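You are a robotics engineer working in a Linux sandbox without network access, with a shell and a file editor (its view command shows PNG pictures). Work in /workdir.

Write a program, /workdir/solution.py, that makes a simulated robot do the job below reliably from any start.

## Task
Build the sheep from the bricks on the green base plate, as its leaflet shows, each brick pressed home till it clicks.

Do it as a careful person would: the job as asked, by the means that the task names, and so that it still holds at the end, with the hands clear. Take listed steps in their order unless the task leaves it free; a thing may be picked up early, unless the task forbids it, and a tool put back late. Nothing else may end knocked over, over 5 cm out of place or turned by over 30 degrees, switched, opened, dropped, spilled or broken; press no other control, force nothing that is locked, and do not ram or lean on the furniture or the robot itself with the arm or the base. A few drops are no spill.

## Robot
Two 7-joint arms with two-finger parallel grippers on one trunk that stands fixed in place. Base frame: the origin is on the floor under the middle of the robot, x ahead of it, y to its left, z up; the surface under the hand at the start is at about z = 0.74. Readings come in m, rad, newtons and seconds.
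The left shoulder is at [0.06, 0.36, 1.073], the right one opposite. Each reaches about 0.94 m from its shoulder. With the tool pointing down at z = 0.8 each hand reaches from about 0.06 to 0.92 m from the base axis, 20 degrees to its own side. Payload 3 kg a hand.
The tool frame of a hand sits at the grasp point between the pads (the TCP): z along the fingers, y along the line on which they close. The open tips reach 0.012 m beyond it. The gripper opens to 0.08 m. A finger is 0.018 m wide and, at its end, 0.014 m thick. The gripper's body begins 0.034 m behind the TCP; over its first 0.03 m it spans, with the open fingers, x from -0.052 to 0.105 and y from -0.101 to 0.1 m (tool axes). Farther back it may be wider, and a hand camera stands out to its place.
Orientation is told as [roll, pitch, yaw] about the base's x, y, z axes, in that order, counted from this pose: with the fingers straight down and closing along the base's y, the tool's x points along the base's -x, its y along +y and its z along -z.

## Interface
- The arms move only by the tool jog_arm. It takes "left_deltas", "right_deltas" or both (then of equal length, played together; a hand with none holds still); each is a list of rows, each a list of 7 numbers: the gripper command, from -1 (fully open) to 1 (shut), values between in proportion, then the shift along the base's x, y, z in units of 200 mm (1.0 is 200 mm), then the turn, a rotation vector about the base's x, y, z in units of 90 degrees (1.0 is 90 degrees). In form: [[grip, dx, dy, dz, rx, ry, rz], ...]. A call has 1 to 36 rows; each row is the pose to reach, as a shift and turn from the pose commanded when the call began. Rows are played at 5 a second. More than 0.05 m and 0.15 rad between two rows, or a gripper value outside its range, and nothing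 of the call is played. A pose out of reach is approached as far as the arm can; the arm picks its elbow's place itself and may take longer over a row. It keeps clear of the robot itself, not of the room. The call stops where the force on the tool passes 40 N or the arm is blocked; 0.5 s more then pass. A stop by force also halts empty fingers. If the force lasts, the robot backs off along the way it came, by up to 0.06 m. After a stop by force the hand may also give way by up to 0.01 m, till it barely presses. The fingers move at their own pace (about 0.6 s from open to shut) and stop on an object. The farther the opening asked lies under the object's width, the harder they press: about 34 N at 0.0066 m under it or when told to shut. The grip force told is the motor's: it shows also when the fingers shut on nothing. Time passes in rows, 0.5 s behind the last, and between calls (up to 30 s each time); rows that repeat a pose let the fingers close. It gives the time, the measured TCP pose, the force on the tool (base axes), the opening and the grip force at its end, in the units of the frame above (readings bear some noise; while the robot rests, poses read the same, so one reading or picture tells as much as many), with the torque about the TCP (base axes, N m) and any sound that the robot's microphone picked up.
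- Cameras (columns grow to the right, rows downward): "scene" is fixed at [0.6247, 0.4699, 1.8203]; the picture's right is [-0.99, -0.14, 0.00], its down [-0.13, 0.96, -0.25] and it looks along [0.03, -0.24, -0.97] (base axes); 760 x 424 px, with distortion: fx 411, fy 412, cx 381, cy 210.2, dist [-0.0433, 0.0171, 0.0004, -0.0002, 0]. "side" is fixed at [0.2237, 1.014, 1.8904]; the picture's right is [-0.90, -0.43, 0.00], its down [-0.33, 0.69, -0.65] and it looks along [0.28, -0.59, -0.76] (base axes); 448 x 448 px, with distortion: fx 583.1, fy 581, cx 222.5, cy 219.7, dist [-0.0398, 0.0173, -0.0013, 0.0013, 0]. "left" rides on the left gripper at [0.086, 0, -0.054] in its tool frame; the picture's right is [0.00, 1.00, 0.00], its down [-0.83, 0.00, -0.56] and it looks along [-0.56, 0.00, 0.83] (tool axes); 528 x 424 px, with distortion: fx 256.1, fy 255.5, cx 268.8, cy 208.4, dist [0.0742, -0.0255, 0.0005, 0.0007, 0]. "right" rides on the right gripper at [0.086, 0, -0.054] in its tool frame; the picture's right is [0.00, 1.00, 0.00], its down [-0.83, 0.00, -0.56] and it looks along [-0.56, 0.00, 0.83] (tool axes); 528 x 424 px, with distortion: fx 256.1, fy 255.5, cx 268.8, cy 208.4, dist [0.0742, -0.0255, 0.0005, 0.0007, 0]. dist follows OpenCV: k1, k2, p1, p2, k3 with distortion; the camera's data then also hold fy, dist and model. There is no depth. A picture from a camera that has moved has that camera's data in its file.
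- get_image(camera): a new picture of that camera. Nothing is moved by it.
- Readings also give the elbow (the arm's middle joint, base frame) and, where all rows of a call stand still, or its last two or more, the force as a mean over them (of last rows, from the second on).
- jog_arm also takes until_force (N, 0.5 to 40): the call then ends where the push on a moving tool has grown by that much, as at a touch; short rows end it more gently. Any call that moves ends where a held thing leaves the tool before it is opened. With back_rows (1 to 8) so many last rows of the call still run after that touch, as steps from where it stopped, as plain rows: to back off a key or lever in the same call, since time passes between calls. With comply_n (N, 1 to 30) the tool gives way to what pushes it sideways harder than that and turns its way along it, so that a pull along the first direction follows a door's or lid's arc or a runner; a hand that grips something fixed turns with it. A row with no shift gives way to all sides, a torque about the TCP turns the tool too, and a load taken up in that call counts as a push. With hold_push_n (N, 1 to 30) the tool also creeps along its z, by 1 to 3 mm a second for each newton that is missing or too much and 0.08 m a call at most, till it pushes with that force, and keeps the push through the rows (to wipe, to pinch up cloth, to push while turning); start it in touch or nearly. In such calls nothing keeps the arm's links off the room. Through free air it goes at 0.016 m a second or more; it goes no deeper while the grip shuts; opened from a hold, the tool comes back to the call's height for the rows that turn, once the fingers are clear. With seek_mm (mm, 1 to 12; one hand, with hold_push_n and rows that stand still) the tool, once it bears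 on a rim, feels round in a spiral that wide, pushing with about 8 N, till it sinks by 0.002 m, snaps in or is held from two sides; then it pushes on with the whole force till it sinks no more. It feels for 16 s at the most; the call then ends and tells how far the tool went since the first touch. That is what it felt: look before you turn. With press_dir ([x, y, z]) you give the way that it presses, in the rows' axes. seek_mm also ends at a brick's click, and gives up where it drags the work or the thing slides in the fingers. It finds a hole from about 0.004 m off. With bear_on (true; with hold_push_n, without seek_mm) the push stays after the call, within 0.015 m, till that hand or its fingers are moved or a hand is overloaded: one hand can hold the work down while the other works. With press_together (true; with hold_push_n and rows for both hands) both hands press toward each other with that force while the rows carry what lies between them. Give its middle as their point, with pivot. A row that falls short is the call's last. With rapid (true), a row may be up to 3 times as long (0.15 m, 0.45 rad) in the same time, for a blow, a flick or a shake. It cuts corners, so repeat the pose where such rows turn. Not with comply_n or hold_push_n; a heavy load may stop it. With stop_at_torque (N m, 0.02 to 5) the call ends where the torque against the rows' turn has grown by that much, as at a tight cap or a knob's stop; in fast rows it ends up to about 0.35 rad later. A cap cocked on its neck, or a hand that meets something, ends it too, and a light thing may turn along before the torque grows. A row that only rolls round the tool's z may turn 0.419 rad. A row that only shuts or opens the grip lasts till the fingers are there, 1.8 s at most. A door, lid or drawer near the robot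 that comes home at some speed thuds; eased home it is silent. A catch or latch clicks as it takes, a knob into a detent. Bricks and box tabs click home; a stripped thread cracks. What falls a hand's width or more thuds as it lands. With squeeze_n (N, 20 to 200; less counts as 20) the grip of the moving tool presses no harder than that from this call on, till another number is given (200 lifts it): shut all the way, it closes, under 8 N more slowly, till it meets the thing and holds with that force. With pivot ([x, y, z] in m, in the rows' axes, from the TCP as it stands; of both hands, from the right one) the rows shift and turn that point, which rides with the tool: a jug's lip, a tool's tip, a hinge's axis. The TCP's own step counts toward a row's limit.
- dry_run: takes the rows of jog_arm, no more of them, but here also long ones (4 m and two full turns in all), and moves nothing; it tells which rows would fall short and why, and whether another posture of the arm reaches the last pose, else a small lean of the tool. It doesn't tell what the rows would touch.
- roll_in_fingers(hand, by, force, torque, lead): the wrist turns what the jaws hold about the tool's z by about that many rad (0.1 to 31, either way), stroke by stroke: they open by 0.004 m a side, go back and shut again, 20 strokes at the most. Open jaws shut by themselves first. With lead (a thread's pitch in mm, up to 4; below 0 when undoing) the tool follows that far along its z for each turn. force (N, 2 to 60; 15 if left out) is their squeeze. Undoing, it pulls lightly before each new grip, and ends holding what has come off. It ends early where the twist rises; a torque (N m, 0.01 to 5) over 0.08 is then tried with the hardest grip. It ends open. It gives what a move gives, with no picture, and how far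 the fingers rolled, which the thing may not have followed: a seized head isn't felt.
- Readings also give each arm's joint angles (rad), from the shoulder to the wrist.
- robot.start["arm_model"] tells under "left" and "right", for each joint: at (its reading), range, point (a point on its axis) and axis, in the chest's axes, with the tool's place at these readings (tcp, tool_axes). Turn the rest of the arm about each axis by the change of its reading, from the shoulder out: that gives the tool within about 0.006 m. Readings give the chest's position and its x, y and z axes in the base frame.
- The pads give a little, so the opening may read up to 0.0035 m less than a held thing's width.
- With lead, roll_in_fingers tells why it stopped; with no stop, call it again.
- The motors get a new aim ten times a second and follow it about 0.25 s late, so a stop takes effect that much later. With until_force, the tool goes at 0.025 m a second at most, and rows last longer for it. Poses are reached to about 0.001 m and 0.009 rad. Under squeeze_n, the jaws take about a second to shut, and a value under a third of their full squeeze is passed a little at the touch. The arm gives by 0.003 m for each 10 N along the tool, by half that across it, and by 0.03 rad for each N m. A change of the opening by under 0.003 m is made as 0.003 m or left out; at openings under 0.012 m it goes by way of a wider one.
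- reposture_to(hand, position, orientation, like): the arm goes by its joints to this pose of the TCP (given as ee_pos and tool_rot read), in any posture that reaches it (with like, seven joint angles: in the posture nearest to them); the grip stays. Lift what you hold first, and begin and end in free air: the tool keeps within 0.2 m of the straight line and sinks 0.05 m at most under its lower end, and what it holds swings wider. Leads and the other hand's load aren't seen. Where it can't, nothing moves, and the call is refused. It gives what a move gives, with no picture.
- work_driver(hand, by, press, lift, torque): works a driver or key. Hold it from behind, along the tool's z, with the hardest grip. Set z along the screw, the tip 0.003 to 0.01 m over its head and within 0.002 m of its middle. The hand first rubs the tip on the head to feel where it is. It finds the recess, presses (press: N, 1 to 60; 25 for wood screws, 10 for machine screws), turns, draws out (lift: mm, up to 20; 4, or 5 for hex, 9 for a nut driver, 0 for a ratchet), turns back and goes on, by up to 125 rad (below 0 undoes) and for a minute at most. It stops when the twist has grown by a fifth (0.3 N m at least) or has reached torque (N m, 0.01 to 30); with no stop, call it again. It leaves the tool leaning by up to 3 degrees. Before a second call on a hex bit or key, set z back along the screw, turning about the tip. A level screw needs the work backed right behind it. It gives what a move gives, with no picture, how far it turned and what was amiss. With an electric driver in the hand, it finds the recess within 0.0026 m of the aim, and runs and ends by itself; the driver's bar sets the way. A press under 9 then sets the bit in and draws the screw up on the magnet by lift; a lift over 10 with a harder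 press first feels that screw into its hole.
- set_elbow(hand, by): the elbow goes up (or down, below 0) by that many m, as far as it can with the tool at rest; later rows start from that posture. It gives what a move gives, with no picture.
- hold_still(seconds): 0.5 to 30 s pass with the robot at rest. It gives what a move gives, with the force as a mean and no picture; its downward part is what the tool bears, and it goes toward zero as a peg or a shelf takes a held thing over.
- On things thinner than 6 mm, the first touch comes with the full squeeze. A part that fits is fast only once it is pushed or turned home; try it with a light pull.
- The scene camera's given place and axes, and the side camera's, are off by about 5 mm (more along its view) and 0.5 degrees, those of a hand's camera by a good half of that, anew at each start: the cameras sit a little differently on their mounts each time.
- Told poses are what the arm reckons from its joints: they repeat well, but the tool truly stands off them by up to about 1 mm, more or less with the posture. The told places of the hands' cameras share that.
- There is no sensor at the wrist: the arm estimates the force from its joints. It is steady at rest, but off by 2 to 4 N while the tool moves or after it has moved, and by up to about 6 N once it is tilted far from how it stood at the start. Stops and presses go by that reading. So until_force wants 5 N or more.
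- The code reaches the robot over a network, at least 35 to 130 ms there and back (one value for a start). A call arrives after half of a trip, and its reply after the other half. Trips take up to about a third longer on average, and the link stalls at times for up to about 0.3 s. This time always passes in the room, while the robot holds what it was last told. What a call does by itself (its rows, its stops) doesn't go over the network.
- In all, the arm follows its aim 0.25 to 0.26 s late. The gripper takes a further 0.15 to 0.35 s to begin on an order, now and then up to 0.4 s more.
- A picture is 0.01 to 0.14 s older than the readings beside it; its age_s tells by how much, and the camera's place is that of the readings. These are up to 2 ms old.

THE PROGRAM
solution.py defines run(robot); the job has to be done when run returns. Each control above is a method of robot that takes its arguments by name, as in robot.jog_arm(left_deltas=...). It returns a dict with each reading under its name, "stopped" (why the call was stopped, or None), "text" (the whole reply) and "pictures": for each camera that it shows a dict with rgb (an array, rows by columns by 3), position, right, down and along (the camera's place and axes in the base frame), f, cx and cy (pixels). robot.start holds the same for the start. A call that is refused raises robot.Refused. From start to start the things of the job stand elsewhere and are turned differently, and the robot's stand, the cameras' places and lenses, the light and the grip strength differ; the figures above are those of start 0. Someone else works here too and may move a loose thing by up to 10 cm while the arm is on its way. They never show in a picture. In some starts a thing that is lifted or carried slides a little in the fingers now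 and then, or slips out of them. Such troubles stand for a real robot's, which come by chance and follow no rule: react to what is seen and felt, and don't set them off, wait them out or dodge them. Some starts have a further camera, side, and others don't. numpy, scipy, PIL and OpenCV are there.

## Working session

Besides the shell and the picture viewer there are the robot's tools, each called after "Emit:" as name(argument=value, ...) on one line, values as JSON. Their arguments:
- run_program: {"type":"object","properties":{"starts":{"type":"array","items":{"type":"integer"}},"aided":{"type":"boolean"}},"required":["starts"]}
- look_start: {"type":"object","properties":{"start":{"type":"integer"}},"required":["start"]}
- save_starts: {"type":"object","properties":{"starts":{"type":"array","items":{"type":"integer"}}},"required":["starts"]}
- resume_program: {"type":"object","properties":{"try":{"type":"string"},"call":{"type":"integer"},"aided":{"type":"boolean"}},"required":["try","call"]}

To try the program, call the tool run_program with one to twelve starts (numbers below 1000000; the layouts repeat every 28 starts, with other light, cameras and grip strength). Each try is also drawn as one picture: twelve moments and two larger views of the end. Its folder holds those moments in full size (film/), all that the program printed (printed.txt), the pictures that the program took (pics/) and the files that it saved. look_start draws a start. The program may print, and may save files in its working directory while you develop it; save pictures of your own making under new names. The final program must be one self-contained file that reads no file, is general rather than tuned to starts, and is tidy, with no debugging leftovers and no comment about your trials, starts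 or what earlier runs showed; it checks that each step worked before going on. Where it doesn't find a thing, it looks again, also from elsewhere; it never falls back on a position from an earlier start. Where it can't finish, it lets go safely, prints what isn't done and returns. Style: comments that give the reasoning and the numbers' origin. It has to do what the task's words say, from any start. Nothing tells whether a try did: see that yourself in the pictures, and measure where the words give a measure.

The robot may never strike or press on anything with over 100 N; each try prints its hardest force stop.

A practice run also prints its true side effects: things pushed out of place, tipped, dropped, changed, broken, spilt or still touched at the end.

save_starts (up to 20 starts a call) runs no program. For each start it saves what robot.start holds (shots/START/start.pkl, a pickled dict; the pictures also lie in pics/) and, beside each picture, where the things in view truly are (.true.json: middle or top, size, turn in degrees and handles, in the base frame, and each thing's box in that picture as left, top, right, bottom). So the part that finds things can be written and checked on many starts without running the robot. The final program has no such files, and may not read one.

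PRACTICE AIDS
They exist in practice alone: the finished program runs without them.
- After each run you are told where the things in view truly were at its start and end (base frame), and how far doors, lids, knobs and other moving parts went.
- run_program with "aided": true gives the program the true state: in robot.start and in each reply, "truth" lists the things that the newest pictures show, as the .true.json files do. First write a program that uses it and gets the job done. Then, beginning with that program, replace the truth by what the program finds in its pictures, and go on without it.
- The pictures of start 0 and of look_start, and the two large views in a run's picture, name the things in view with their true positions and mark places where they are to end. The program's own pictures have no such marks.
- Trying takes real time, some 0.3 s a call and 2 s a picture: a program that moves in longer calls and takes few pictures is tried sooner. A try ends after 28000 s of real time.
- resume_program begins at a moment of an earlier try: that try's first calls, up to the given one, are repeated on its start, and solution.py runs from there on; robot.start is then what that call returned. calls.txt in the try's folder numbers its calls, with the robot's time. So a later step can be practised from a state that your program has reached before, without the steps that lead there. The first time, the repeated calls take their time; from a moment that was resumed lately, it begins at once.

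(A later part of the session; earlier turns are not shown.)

Emit:
run_program(starts=[0,3,4,5,6,8,9,10], aided=true)

```text
start 0: the program ran to its end; ended at 704 s after 493 calls; force stops 0; side effects: none; picture: runs/016_start0/film.png
truly, at the start (base frame, m): green base plate middle [0.678, 0.313, 0.745], turned 41.0 degrees; black two-by-two brick middle [0.625, 0.576, 0.752], turned 101.0 degrees; black two-by-two brick middle [0.467, -0.011, 0.752], turned 179.0 degrees; white two-by-six building plate middle [0.744, -0.069, 0.745], turned -66.0 degrees; white two-by-four brick middle [0.832, 0.516, 0.752], turned 71.0 degrees; white two-by-four brick middle [0.605, 0.495, 0.752], turned 12.0 degrees; white two-by-four brick middle [0.513, 0.304, 0.752], turned 99.0 degrees; white two-by-two sloped brick middle [0.503, 0.465, 0.752], turned 66.0 degrees; white two-by-two brick middle [0.443, 0.182, 0.752], turned 150.0 degrees; white two-by-four building plate middle [0.447, 0.384, 0.745], turned 86.0 degrees; red two-by-two building plate middle [0.562, 0.003, 0.745], turned -78.0 degrees; black two-by-three brick middle [0.525, 0.201, 0.752], turned -9.0 degrees; black one-by-four building plate middle [0.716, 0.491, 0.745], turned 132.0 degrees; black two-by-two sloped brick middle [0.511, 0.119, 0.752], turned 79.0 degrees; white one-by-two brick middle [0.402, 0.419, 0.752], turned -93.0 degrees; yellow round brick middle [0.547, -0.132, 0.752], turned -100.0 degrees
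truly, at the end (base frame, m): green base plate middle [0.67, 0.303, 0.745], turned 42.0 degrees; black two-by-two brick middle [0.694, 0.324, 0.758], turned 42.0 degrees; black two-by-two brick middle [0.646, 0.282, 0.758], turned -139.0 degrees; white two-by-six building plate middle [0.67, 0.303, 0.771], turned 42.0 degrees; white two-by-four brick middle [0.67, 0.303, 0.803], turned 42.0 degrees; white two-by-four brick middle [0.646, 0.282, 0.784], turned 42.0 degrees; white two-by-four brick middle [0.694, 0.324, 0.784], turned 42.0 degrees; white two-by-two sloped brick middle [0.706, 0.335, 0.803], turned 42.0 degrees; white two-by-two brick middle [0.634, 0.271, 0.803], turned 132.0 degrees; white two-by-four building plate middle [0.67, 0.303, 0.816], turned 42.0 degrees; black two-by-three brick middle [0.628, 0.266, 0.829], turned 41.0 degrees; black one-by-four building plate middle [0.64, 0.276, 0.841], turned 131.0 degrees; black two-by-two sloped brick middle [0.622, 0.261, 0.848], turned -139.0 degrees; white one-by-two brick middle [0.64, 0.276, 0.854], turned -49.0 degrees; yellow round brick middle [0.696, 0.37, 0.758], turned -138.0 degrees; turned column middle [0.53, -0.66, 0.765], turned -90.0 degrees
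The sheep is built.

start 3: the program ran to its end; ended at 670 s after 479 calls; force stops 0; side effects: none; picture: runs/016_start3/film.png
truly, at the start (base frame, m): green base plate middle [0.563, 0.164, 0.745], turned -85.0 degrees; black two-by-two brick middle [0.364, 0.309, 0.752], turned 162.0 degrees; black two-by-two brick middle [0.664, 0.225, 0.752], turned -32.0 degrees; white two-by-six building plate middle [0.65, 0.331, 0.745], turned -80.0 degrees; white two-by-four brick middle [0.598, 0.439, 0.752], turned -59.0 degrees; white two-by-four brick middle [0.756, 0.608, 0.752], turned 147.0 degrees; white two-by-four brick middle [0.625, -0.047, 0.752], turned -1.0 degrees; white two-by-two sloped brick middle [0.42, 0.393, 0.752], turned -10.0 degrees; white two-by-two brick middle [0.883, -0.044, 0.752], turned 25.0 degrees; white two-by-four building plate middle [0.575, 0.546, 0.745], turned -153.0 degrees; red two-by-two building plate middle [0.392, 0.046, 0.745], turned 89.0 degrees; black two-by-three brick middle [0.527, -0.051, 0.752], turned -157.0 degrees; black one-by-four building plate middle [0.717, 0.521, 0.745], turned -10.0 degrees; black two-by-two sloped brick middle [0.665, 0.156, 0.752], turned -94.0 degrees; white one-by-two brick middle [0.496, 0.399, 0.752], turned 97.0 degrees; yellow round brick middle [0.458, 0.207, 0.752], turned -16.0 degrees
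truly, at the end (base frame, m): green base plate middle [0.561, 0.164, 0.745], turned -86.0 degrees; black two-by-two brick middle [0.564, 0.132, 0.758], turned -176.0 degrees; black two-by-two brick middle [0.559, 0.196, 0.758], turned 4.0 degrees; white two-by-six building plate middle [0.561, 0.164, 0.771], turned -86.0 degrees; white two-by-four brick middle [0.564, 0.132, 0.784], turned -86.0 degrees; white two-by-four brick middle [0.561, 0.164, 0.803], turned 94.0 degrees; white two-by-four brick middle [0.559, 0.196, 0.784], turned 94.0 degrees; white two-by-two sloped brick middle [0.558, 0.212, 0.803], turned 94.0 degrees; white two-by-two brick middle [0.883, -0.044, 0.752], turned 25.0 degrees; white two-by-four building plate middle [0.575, 0.546, 0.745], turned -153.0 degrees; red two-by-two building plate middle [0.392, 0.046, 0.745], turned 89.0 degrees; black two-by-three brick middle [0.527, -0.051, 0.752], turned -157.0 degrees; black one-by-four building plate middle [0.717, 0.521, 0.745], turned -10.0 degrees; black two-by-two sloped brick middle [0.68, 0.141, 0.752], turned -154.0 degrees; white one-by-two brick middle [0.496, 0.399, 0.752], turned 97.0 degrees; yellow round brick middle [0.458, 0.207, 0.752], turned -16.0 degrees
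Snag: the black 2x2 brick won't go onto its studs
Snag: the white slope isn't where it was
Snag: the right arm stopped: right hand out of reach, approached as fa
Snag: the right arm stopped: right hand out of reach, approached as fa
Snag: the right arm stopped: right hand out of reach, approached as fa
Snag: the right arm stopped: right hand out of reach, approached as fa
Giving up (too many snags in a row). Not built in: white 2x2 brick, white 2x4 plate, red 2x2 plate, black 2x3 brick, black 1x4 plate, black slope, white 1x2 brick, yellow round brick

start 4: the program ran to its end; ended at 981 s after 704 calls; force stops 0; side effects: none; picture: runs/016_start4/film.png
truly, at the start (base frame, m): green base plate middle [0.484, 0.036, 0.745], turned 61.0 degrees; black two-by-two brick middle [0.575, 0.373, 0.752], turned -140.0 degrees; black two-by-two brick middle [0.576, -0.187, 0.752], turned 106.0 degrees; white two-by-six building plate middle [0.663, -0.009, 0.745], turned 25.0 degrees; white two-by-four brick middle [0.514, 0.277, 0.752], turned 164.0 degrees; white two-by-four brick middle [0.662, 0.585, 0.752], turned 132.0 degrees; white two-by-four brick middle [0.779, 0.247, 0.752], turned 8.0 degrees; white two-by-two sloped brick middle [0.81, 0.391, 0.752], turned 10.0 degrees; white two-by-two brick middle [0.704, 0.214, 0.752], turned 107.0 degrees; white two-by-four building plate middle [0.647, 0.481, 0.745], turned 132.0 degrees; red two-by-two building plate middle [0.617, -0.102, 0.745], turned 38.0 degrees; black two-by-three brick middle [0.596, 0.262, 0.752], turned 153.0 degrees; black one-by-four building plate middle [0.716, 0.328, 0.745], turned -142.0 degrees; black two-by-two sloped brick middle [0.788, -0.026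, 0.752], turned -167.0 degrees; white one-by-two brick middle [0.806, 0.111, 0.752], turned -178.0 degrees; yellow round brick middle [0.726, -0.187, 0.752], turned 110.0 degrees
truly, at the end (base frame, m): green base plate middle [0.482, 0.039, 0.745], turned 62.0 degrees; black two-by-two brick middle [0.467, 0.011, 0.758], turned 152.0 degrees; black two-by-two brick middle [0.498, 0.067, 0.758], turned 152.0 degrees; white two-by-six building plate middle [0.482, 0.039, 0.771], turned 62.0 degrees; white two-by-four brick middle [0.498, 0.067, 0.784], turned 62.0 degrees; white two-by-four brick middle [0.482, 0.039, 0.803], turned 62.0 degrees; white two-by-four brick middle [0.467, 0.011, 0.784], turned 62.0 degrees; white two-by-two sloped brick middle [0.505, 0.081, 0.803], turned 62.0 degrees; white two-by-two brick middle [0.46, -0.004, 0.803], turned 62.0 degrees; white two-by-four building plate middle [0.482, 0.039, 0.816], turned 62.0 degrees; red two-by-two building plate middle [0.46, -0.004, 0.816], turned 62.0 degrees; black two-by-three brick middle [0.456, -0.011, 0.828], turned 62.0 degrees; black one-by-four building plate middle [0.463, 0.003, 0.841], turned 152.0 degrees; black two-by-two sloped brick middle [0.452, -0.018, 0.848], turned -118.0 degrees; white one-by-two brick middle [0.463, 0.003, 0.854], turned 152.0 degrees; yellow round brick middle [0.42, 0.16, 0.752], turned 151.0 degrees
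Snag: the left arm stopped: stopped in row 3 (left hand): the held thi
Snag: the left arm stopped: stopped in row 9 (left hand): the held thi
Snag: the black 1x4 plate isn't where it was
Snag: the base plate isn't where it was
Snag: the base plate isn't where it was
Snag: the base plate isn't where it was
Snag: the base plate isn't where it was
Giving up (too many snags in a row). Not built in: yellow round brick
ion.py", line 631, in sweep
    self.play(poses[first:first + 16])
    ~~~~~~~~~^^^^^^^^^^^^^^^^^^^^^^^^^
  File "solution.py", line 625, in play
    raise Snag(f"the {self.side} arm stopped: {trouble}")
<run_path>.Snag: the left arm stopped: left hand out of reach, approached as far as the arm can

start 5: the program ran to its end; ended at 691 s after 489 calls; force stops 0; side effects: none; picture: runs/016_start5/film.png
truly, at the start (base frame, m): green base plate middle [0.519, 0.372, 0.745], turned -103.0 degrees; black two-by-two brick middle [0.617, 0.604, 0.752], turned -53.0 degrees; black two-by-two brick middle [0.741, 0.274, 0.752], turned 101.0 degrees; white two-by-six building plate middle [0.663, 0.253, 0.745], turned -91.0 degrees; white two-by-four brick middle [0.692, 0.354, 0.752], turned -36.0 degrees; white two-by-four brick middle [0.381, 0.723, 0.752], turned -55.0 degrees; white two-by-four brick middle [0.494, 0.035, 0.752], turned 136.0 degrees; white two-by-two sloped brick middle [0.774, 0.54, 0.752], turned -63.0 degrees; white two-by-two brick middle [0.655, -0.052, 0.752], turned -49.0 degrees; white two-by-four building plate middle [0.705, 0.604, 0.745], turned -71.0 degrees; red two-by-two building plate middle [0.737, 0.421, 0.745], turned 170.0 degrees; black two-by-three brick middle [0.588, -0.012, 0.752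], turned -66.0 degrees; black one-by-four building plate middle [0.504, 0.613, 0.745], turned -44.0 degrees; black two-by-two sloped brick middle [0.45, 0.111, 0.752], turned 154.0 degrees; white one-by-two brick middle [0.831, 0.692, 0.752], turned -43.0 degrees; yellow round brick middle [0.388, 0.296, 0.752], turned 109.0 degrees
truly, at the end (base frame, m): green base plate middle [0.508, 0.371, 0.745], turned -104.0 degrees; black two-by-two brick middle [0.5, 0.34, 0.758], turned -104.0 degrees; black two-by-two brick middle [0.516, 0.402, 0.758], turned 166.0 degrees; white two-by-six building plate middle [0.508, 0.371, 0.771], turned -104.0 degrees; white two-by-four brick middle [0.516, 0.402, 0.784], turned -104.0 degrees; white two-by-four brick middle [0.508, 0.371, 0.803], turned -104.0 degrees; white two-by-four brick middle [0.5, 0.34, 0.784], turned -104.0 degrees; white two-by-two sloped brick middle [0.519, 0.418, 0.803], turned 76.0 degrees; white two-by-two brick middle [0.496, 0.325, 0.803], turned -15.0 degrees; white two-by-four building plate middle [0.508, 0.371, 0.816], turned -104.0 degrees; red two-by-two building plate middle [0.496, 0.325, 0.816], turned 76.0 degrees; black two-by-three brick middle [0.494, 0.317, 0.829], turned -104.0 degrees; black one-by-four building plate middle [0.498, 0.332, 0.841], turned -14.0 degrees; black two-by-two sloped brick middle [0.492, 0.309, 0.848], turned -104.0 degrees; white one-by-two brick middle [0.498, 0.332, 0.854], turned -14.0 degrees; yellow round brick middle [0.388, 0.296, 0.752], turned 109.0 degrees
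Snag: there is no way to get there
Snag: there is no way to get there
Snag: there is no way to get there
Snag: there is no way to get there
Giving up (too many snags in a row). Not built in: yellow round brick

start 6: the program ran to its end; ended at 787 s after 568 calls; force stops 0; side effects: none; picture: runs/016_start6/film.png
truly, at the start (base frame, m): green base plate middle [0.597, 0.359, 0.745], turned 27.0 degrees; black two-by-two brick middle [0.685, 0.223, 0.752], turned -11.0 degrees; black two-by-two brick middle [0.758, 0.324, 0.752], turned 19.0 degrees; white two-by-six building plate middle [0.679, 0.151, 0.745], turned -165.0 degrees; white two-by-four brick middle [0.497, 0.474, 0.752], turned -10.0 degrees; white two-by-four brick middle [0.567, 0.637, 0.752], turned -57.0 degrees; white two-by-four brick middle [0.377, 0.262, 0.752], turned -103.0 degrees; white two-by-two sloped brick middle [0.79, 0.596, 0.752], turned 44.0 degrees; white two-by-two brick middle [0.575, 0.063, 0.752], turned 95.0 degrees; white two-by-four building plate middle [0.676, 0.547, 0.745], turned 104.0 degrees; red two-by-two building plate middle [0.394, 0.174, 0.745], turned -108.0 degrees; black two-by-three brick middle [0.435, 0.349, 0.752], turned -83.0 degrees; black one-by-four building plate middle [0.696, 0.709, 0.745], turned -80.0 degrees; black two-by-two sloped brick middle [0.533, 0.173, 0.752], turned 100.0 degrees; white one-by-two brick middle [0.791, 0.698, 0.752], turned -87.0 degrees; yellow round brick middle [0.704, 0.071, 0.752], turned -71.0 degrees
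truly, at the end (base frame, m): green base plate middle [0.596, 0.359, 0.745], turned 26.0 degrees; black two-by-two brick middle [0.625, 0.373, 0.758], turned 27.0 degrees; black two-by-two brick middle [0.567, 0.344, 0.758], turned 26.0 degrees; white two-by-six building plate middle [0.596, 0.359, 0.771], turned -154.0 degrees; white two-by-four brick middle [0.625, 0.373, 0.784], turned 26.0 degrees; white two-by-four brick middle [0.596, 0.359, 0.803], turned -154.0 degrees; white two-by-four brick middle [0.567, 0.344, 0.784], turned -154.0 degrees; white two-by-two sloped brick middle [0.639, 0.38, 0.803], turned 26.0 degrees; white two-by-two brick middle [0.553, 0.337, 0.803], turned 117.0 degrees; white two-by-four building plate middle [0.596, 0.359, 0.816], turned 26.0 degrees; red two-by-two building plate middle [0.553, 0.337, 0.816], turned -64.0 degrees; black two-by-three brick middle [0.546, 0.334, 0.829], turned -154.0 degrees; black one-by-four building plate middle [0.56, 0.341, 0.841], turned -64.0 degrees; black two-by-two sloped brick middle [0.538, 0.33, 0.848], turned -154.0 degrees; white one-by-two brick middle [0.56, 0.341, 0.855], turned -63.0 degrees; yellow round brick middle [0.639, 0.416, 0.758], turned -64.0 degrees
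Snag: the jaws missed the white 2x4 brick
Snag: the black slope doesn't sit right in the fingers
Snag: the black slope doesn't sit right in the fingers
The sheep is built.

start 8: the program ran to its end; ended at 948 s after 699 calls; force stops 0; side effects: none; picture: runs/016_start8/film.png
truly, at the start (base frame, m): green base plate middle [0.632, 0.35, 0.745], turned -9.0 degrees; black two-by-two brick middle [0.769, 0.45, 0.752], turned 22.0 degrees; black two-by-two brick middle [0.73, 0.217, 0.752], turned -176.0 degrees; white two-by-six building plate middle [0.569, 0.104, 0.745], turned -138.0 degrees; white two-by-four brick middle [0.773, 0.656, 0.752], turned -40.0 degrees; white two-by-four brick middle [0.623, 0.639, 0.752], turned -166.0 degrees; white two-by-four brick middle [0.788, 0.538, 0.752], turned 70.0 degrees; white two-by-two sloped brick middle [0.697, 0.664, 0.752], turned 128.0 degrees; white two-by-two brick middle [0.472, 0.258, 0.752], turned -148.0 degrees; white two-by-four building plate middle [0.506, 0.468, 0.745], turned 95.0 degrees; red two-by-two building plate middle [0.633, 0.248, 0.745], turned -91.0 degrees; black two-by-three brick middle [0.445, 0.176, 0.752], turned -53.0 degrees; black one-by-four building plate middle [0.626, 0.461, 0.745], turned 174.0 degrees; black two-by-two sloped brick middle [0.742, 0.034, 0.752], turned -61.0 degrees; white one-by-two brick middle [0.878, 0.331, 0.752], turned 130.0 degrees; yellow round brick middle [0.835, 0.26, 0.752], turned -99.0 degrees
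truly, at the end (base frame, m): green base plate middle [0.643, 0.347, 0.745], turned -8.0 degrees; black two-by-two brick middle [0.675, 0.343, 0.758], turned -8.0 degrees; black two-by-two brick middle [0.611, 0.352, 0.758], turned -8.0 degrees; white two-by-six building plate middle [0.643, 0.347, 0.771], turned 172.0 degrees; white two-by-four brick middle [0.675, 0.343, 0.784], turned -8.0 degrees; white two-by-four brick middle [0.611, 0.352, 0.784], turned 172.0 degrees; white two-by-four brick middle [0.643, 0.347, 0.803], turned -8.0 degrees; white two-by-two sloped brick middle [0.595, 0.354, 0.803], turned 172.0 degrees; white two-by-two brick middle [0.69, 0.34, 0.803], turned 172.0 degrees; white two-by-four building plate middle [0.643, 0.347, 0.816], turned -8.0 degrees; red two-by-two building plate middle [0.69, 0.34, 0.816], turned 172.0 degrees; black two-by-three brick middle [0.698, 0.339, 0.829], turned -8.0 degrees; black one-by-four building plate middle [0.682, 0.342, 0.841], turned 82.0 degrees; black two-by-two sloped brick middle [0.706, 0.338, 0.848], turned -8.0 degrees; white one-by-two brick middle [0.682, 0.342, 0.854], turned 82.0 degrees; yellow round brick middle [0.58, 0.24, 0.752], turned -97.0 degrees
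Snag: the base plate isn't where it was
Snag: the base plate isn't where it was
Snag: the white 2x4 brick isn't where it was
Snag: the jaws missed the yellow round brick
Snag: the base plate isn't where it was
Snag: the base plate isn't where it was
Snag: the base plate isn't where it was
Giving up (too many snags in a row). Not built in: yellow round brick

start 9: the program ran to its end; ended at 988 s after 664 calls; force stops 0; side effects: none; picture: runs/016_start9/film.png
truly, at the start (base frame, m): green base plate middle [0.671, 0.177, 0.745], turned -111.0 degrees; black two-by-two brick middle [0.582, 0.381, 0.752], turned -138.0 degrees; black two-by-two brick middle [0.498, 0.161, 0.752], turned -115.0 degrees; white two-by-six building plate middle [0.462, 0.058, 0.745], turned -130.0 degrees; white two-by-four brick middle [0.689, 0.385, 0.752], turned -50.0 degrees; white two-by-four brick middle [0.722, 0.501, 0.752], turned 153.0 degrees; white two-by-four brick middle [0.736, -0.049, 0.752], turned 102.0 degrees; white two-by-two sloped brick middle [0.821, 0.221, 0.752], turned 173.0 degrees; white two-by-two brick middle [0.562, 0.054, 0.752], turned 159.0 degrees; white two-by-four building plate middle [0.442, 0.554, 0.745], turned 112.0 degrees; red two-by-two building plate middle [0.72, -0.142, 0.745], turned 57.0 degrees; black two-by-three brick middle [0.811, 0.073, 0.752], turned -86.0 degrees; black one-by-four building plate middle [0.539, 0.287, 0.745], turned -19.0 degrees; black two-by-two sloped brick middle [0.752, 0.048, 0.752], turned 81.0 degrees; white one-by-two brick middle [0.429, 0.248, 0.752], turned -136.0 degrees; yellow round brick middle [0.561, -0.187, 0.752], turned -81.0 degrees
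truly, at the end (base frame, m): green base plate middle [0.643, 0.268, 0.745], turned -115.0 degrees; black two-by-two brick middle [0.657, 0.297, 0.758], turned -115.0 degrees; black two-by-two brick middle [0.63, 0.239, 0.758], turned -25.0 degrees; white two-by-six building plate middle [0.643, 0.268, 0.771], turned -115.0 degrees; white two-by-four brick middle [0.643, 0.268, 0.803], turned -115.0 degrees; white two-by-four brick middle [0.63, 0.239, 0.784], turned 65.0 degrees; white two-by-four brick middle [0.657, 0.297, 0.784], turned -115.0 degrees; white two-by-two sloped brick middle [0.663, 0.312, 0.803], turned 65.0 degrees; white two-by-two brick middle [0.623, 0.225, 0.803], turned 155.0 degrees; white two-by-four building plate middle [0.643, 0.268, 0.816], turned 65.0 degrees; red two-by-two building plate middle [0.623, 0.225, 0.816], turned 65.0 degrees; black two-by-three brick middle [0.62, 0.217, 0.829], turned -115.0 degrees; black one-by-four building plate middle [0.626, 0.232, 0.841], turned -25.0 degrees; black two-by-two sloped brick middle [0.616, 0.21, 0.848], turned -115.0 degrees; white one-by-two brick middle [0.626, 0.232, 0.854], turned 155.0 degrees; yellow round brick middle [0.641, 0.34, 0.758], turned -25.0 degrees
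Snag: the base plate isn't where it was
The sheep is built.

start 10: the program ran to its end; ended at 631 s after 456 calls; force stops 0; side effects: none; picture: runs/016_start10/film.png
truly, at the start (base frame, m): green base plate middle [0.438, 0.468, 0.745], turned -119.0 degrees; black two-by-two brick middle [0.693, 0.489, 0.752], turned 56.0 degrees; black two-by-two brick middle [0.721, 0.235, 0.752], turned -48.0 degrees; white two-by-six building plate middle [0.731, 0.34, 0.745], turned -4.0 degrees; white two-by-four brick middle [0.781, 0.682, 0.752], turned 97.0 degrees; white two-by-four brick middle [0.733, 0.598, 0.752], turned 150.0 degrees; white two-by-four brick middle [0.59, 0.181, 0.752], turned 74.0 degrees; white two-by-two sloped brick middle [0.502, 0.767, 0.752], turned 64.0 degrees; white two-by-two brick middle [0.605, 0.254, 0.752], turned -32.0 degrees; white two-by-four building plate middle [0.482, 0.673, 0.745], turned -51.0 degrees; red two-by-two building plate middle [0.766, 0.122, 0.745], turned 84.0 degrees; black two-by-three brick middle [0.489, 0.287, 0.752], turned 49.0 degrees; black one-by-four building plate middle [0.611, 0.415, 0.745], turned 58.0 degrees; black two-by-two sloped brick middle [0.476, 0.134, 0.752], turned 67.0 degrees; white one-by-two brick middle [0.652, 0.724, 0.752], turned -133.0 degrees; yellow round brick middle [0.614, 0.067, 0.752], turned 99.0 degrees
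truly, at the end (base frame, m): green base plate middle [0.43, 0.458, 0.745], turned -119.0 degrees; black two-by-two brick middle [0.446, 0.486, 0.758], turned 61.0 degrees; black two-by-two brick middle [0.415, 0.43, 0.758], turned -29.0 degrees; white two-by-six building plate middle [0.43, 0.458, 0.771], turned 61.0 degrees; white two-by-four brick middle [0.43, 0.458, 0.803], turned 61.0 degrees; white two-by-four brick middle [0.446, 0.486, 0.784], turned 61.0 degrees; white two-by-four brick middle [0.415, 0.43, 0.784], turned 61.0 degrees; white two-by-two sloped brick middle [0.453, 0.5, 0.803], turned 61.0 degrees; white two-by-two brick middle [0.407, 0.416, 0.803], turned -29.0 degrees; white two-by-four building plate middle [0.43, 0.458, 0.816], turned -119.0 degrees; black two-by-three brick middle [0.403, 0.409, 0.828], turned 61.0 degrees; black one-by-four building plate middle [0.411, 0.423, 0.841], turned 151.0 degrees; black two-by-two sloped brick middle [0.399, 0.401, 0.848], turned -118.0 degrees; white one-by-two brick middle [0.411, 0.422, 0.854], turned 151.0 degrees; yellow round brick middle [0.433, 0.529, 0.758], turned 151.0 degrees; bearing ring middle [0.53, -0.535, 0.744], turned -90.0 degrees
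The sheep is built.
```

```bash
cd /workdir && wc -l src/*.py harness.py && cat build.sh
```

```text
  290 src/a_geom.py
  225 src/b_view.py
  166 src/c_hand.py
  204 src/d_find.py
  123 src/e_table.py
  169 src/f_plan.py
  390 src/g_job.py
   80 harness.py
 1647 total
#!/bin/bash
cd /workdir; cat src/*.py harness.py > main.py
if [ "$1" = final ]; then cat src/*.py | grep -v '#DEV$' > solution.py; else cp main.py solution.py; fi
if [ "$1" = prep ]; then echo "ONLY_PREPARE = True" >> solution.py; fi
```

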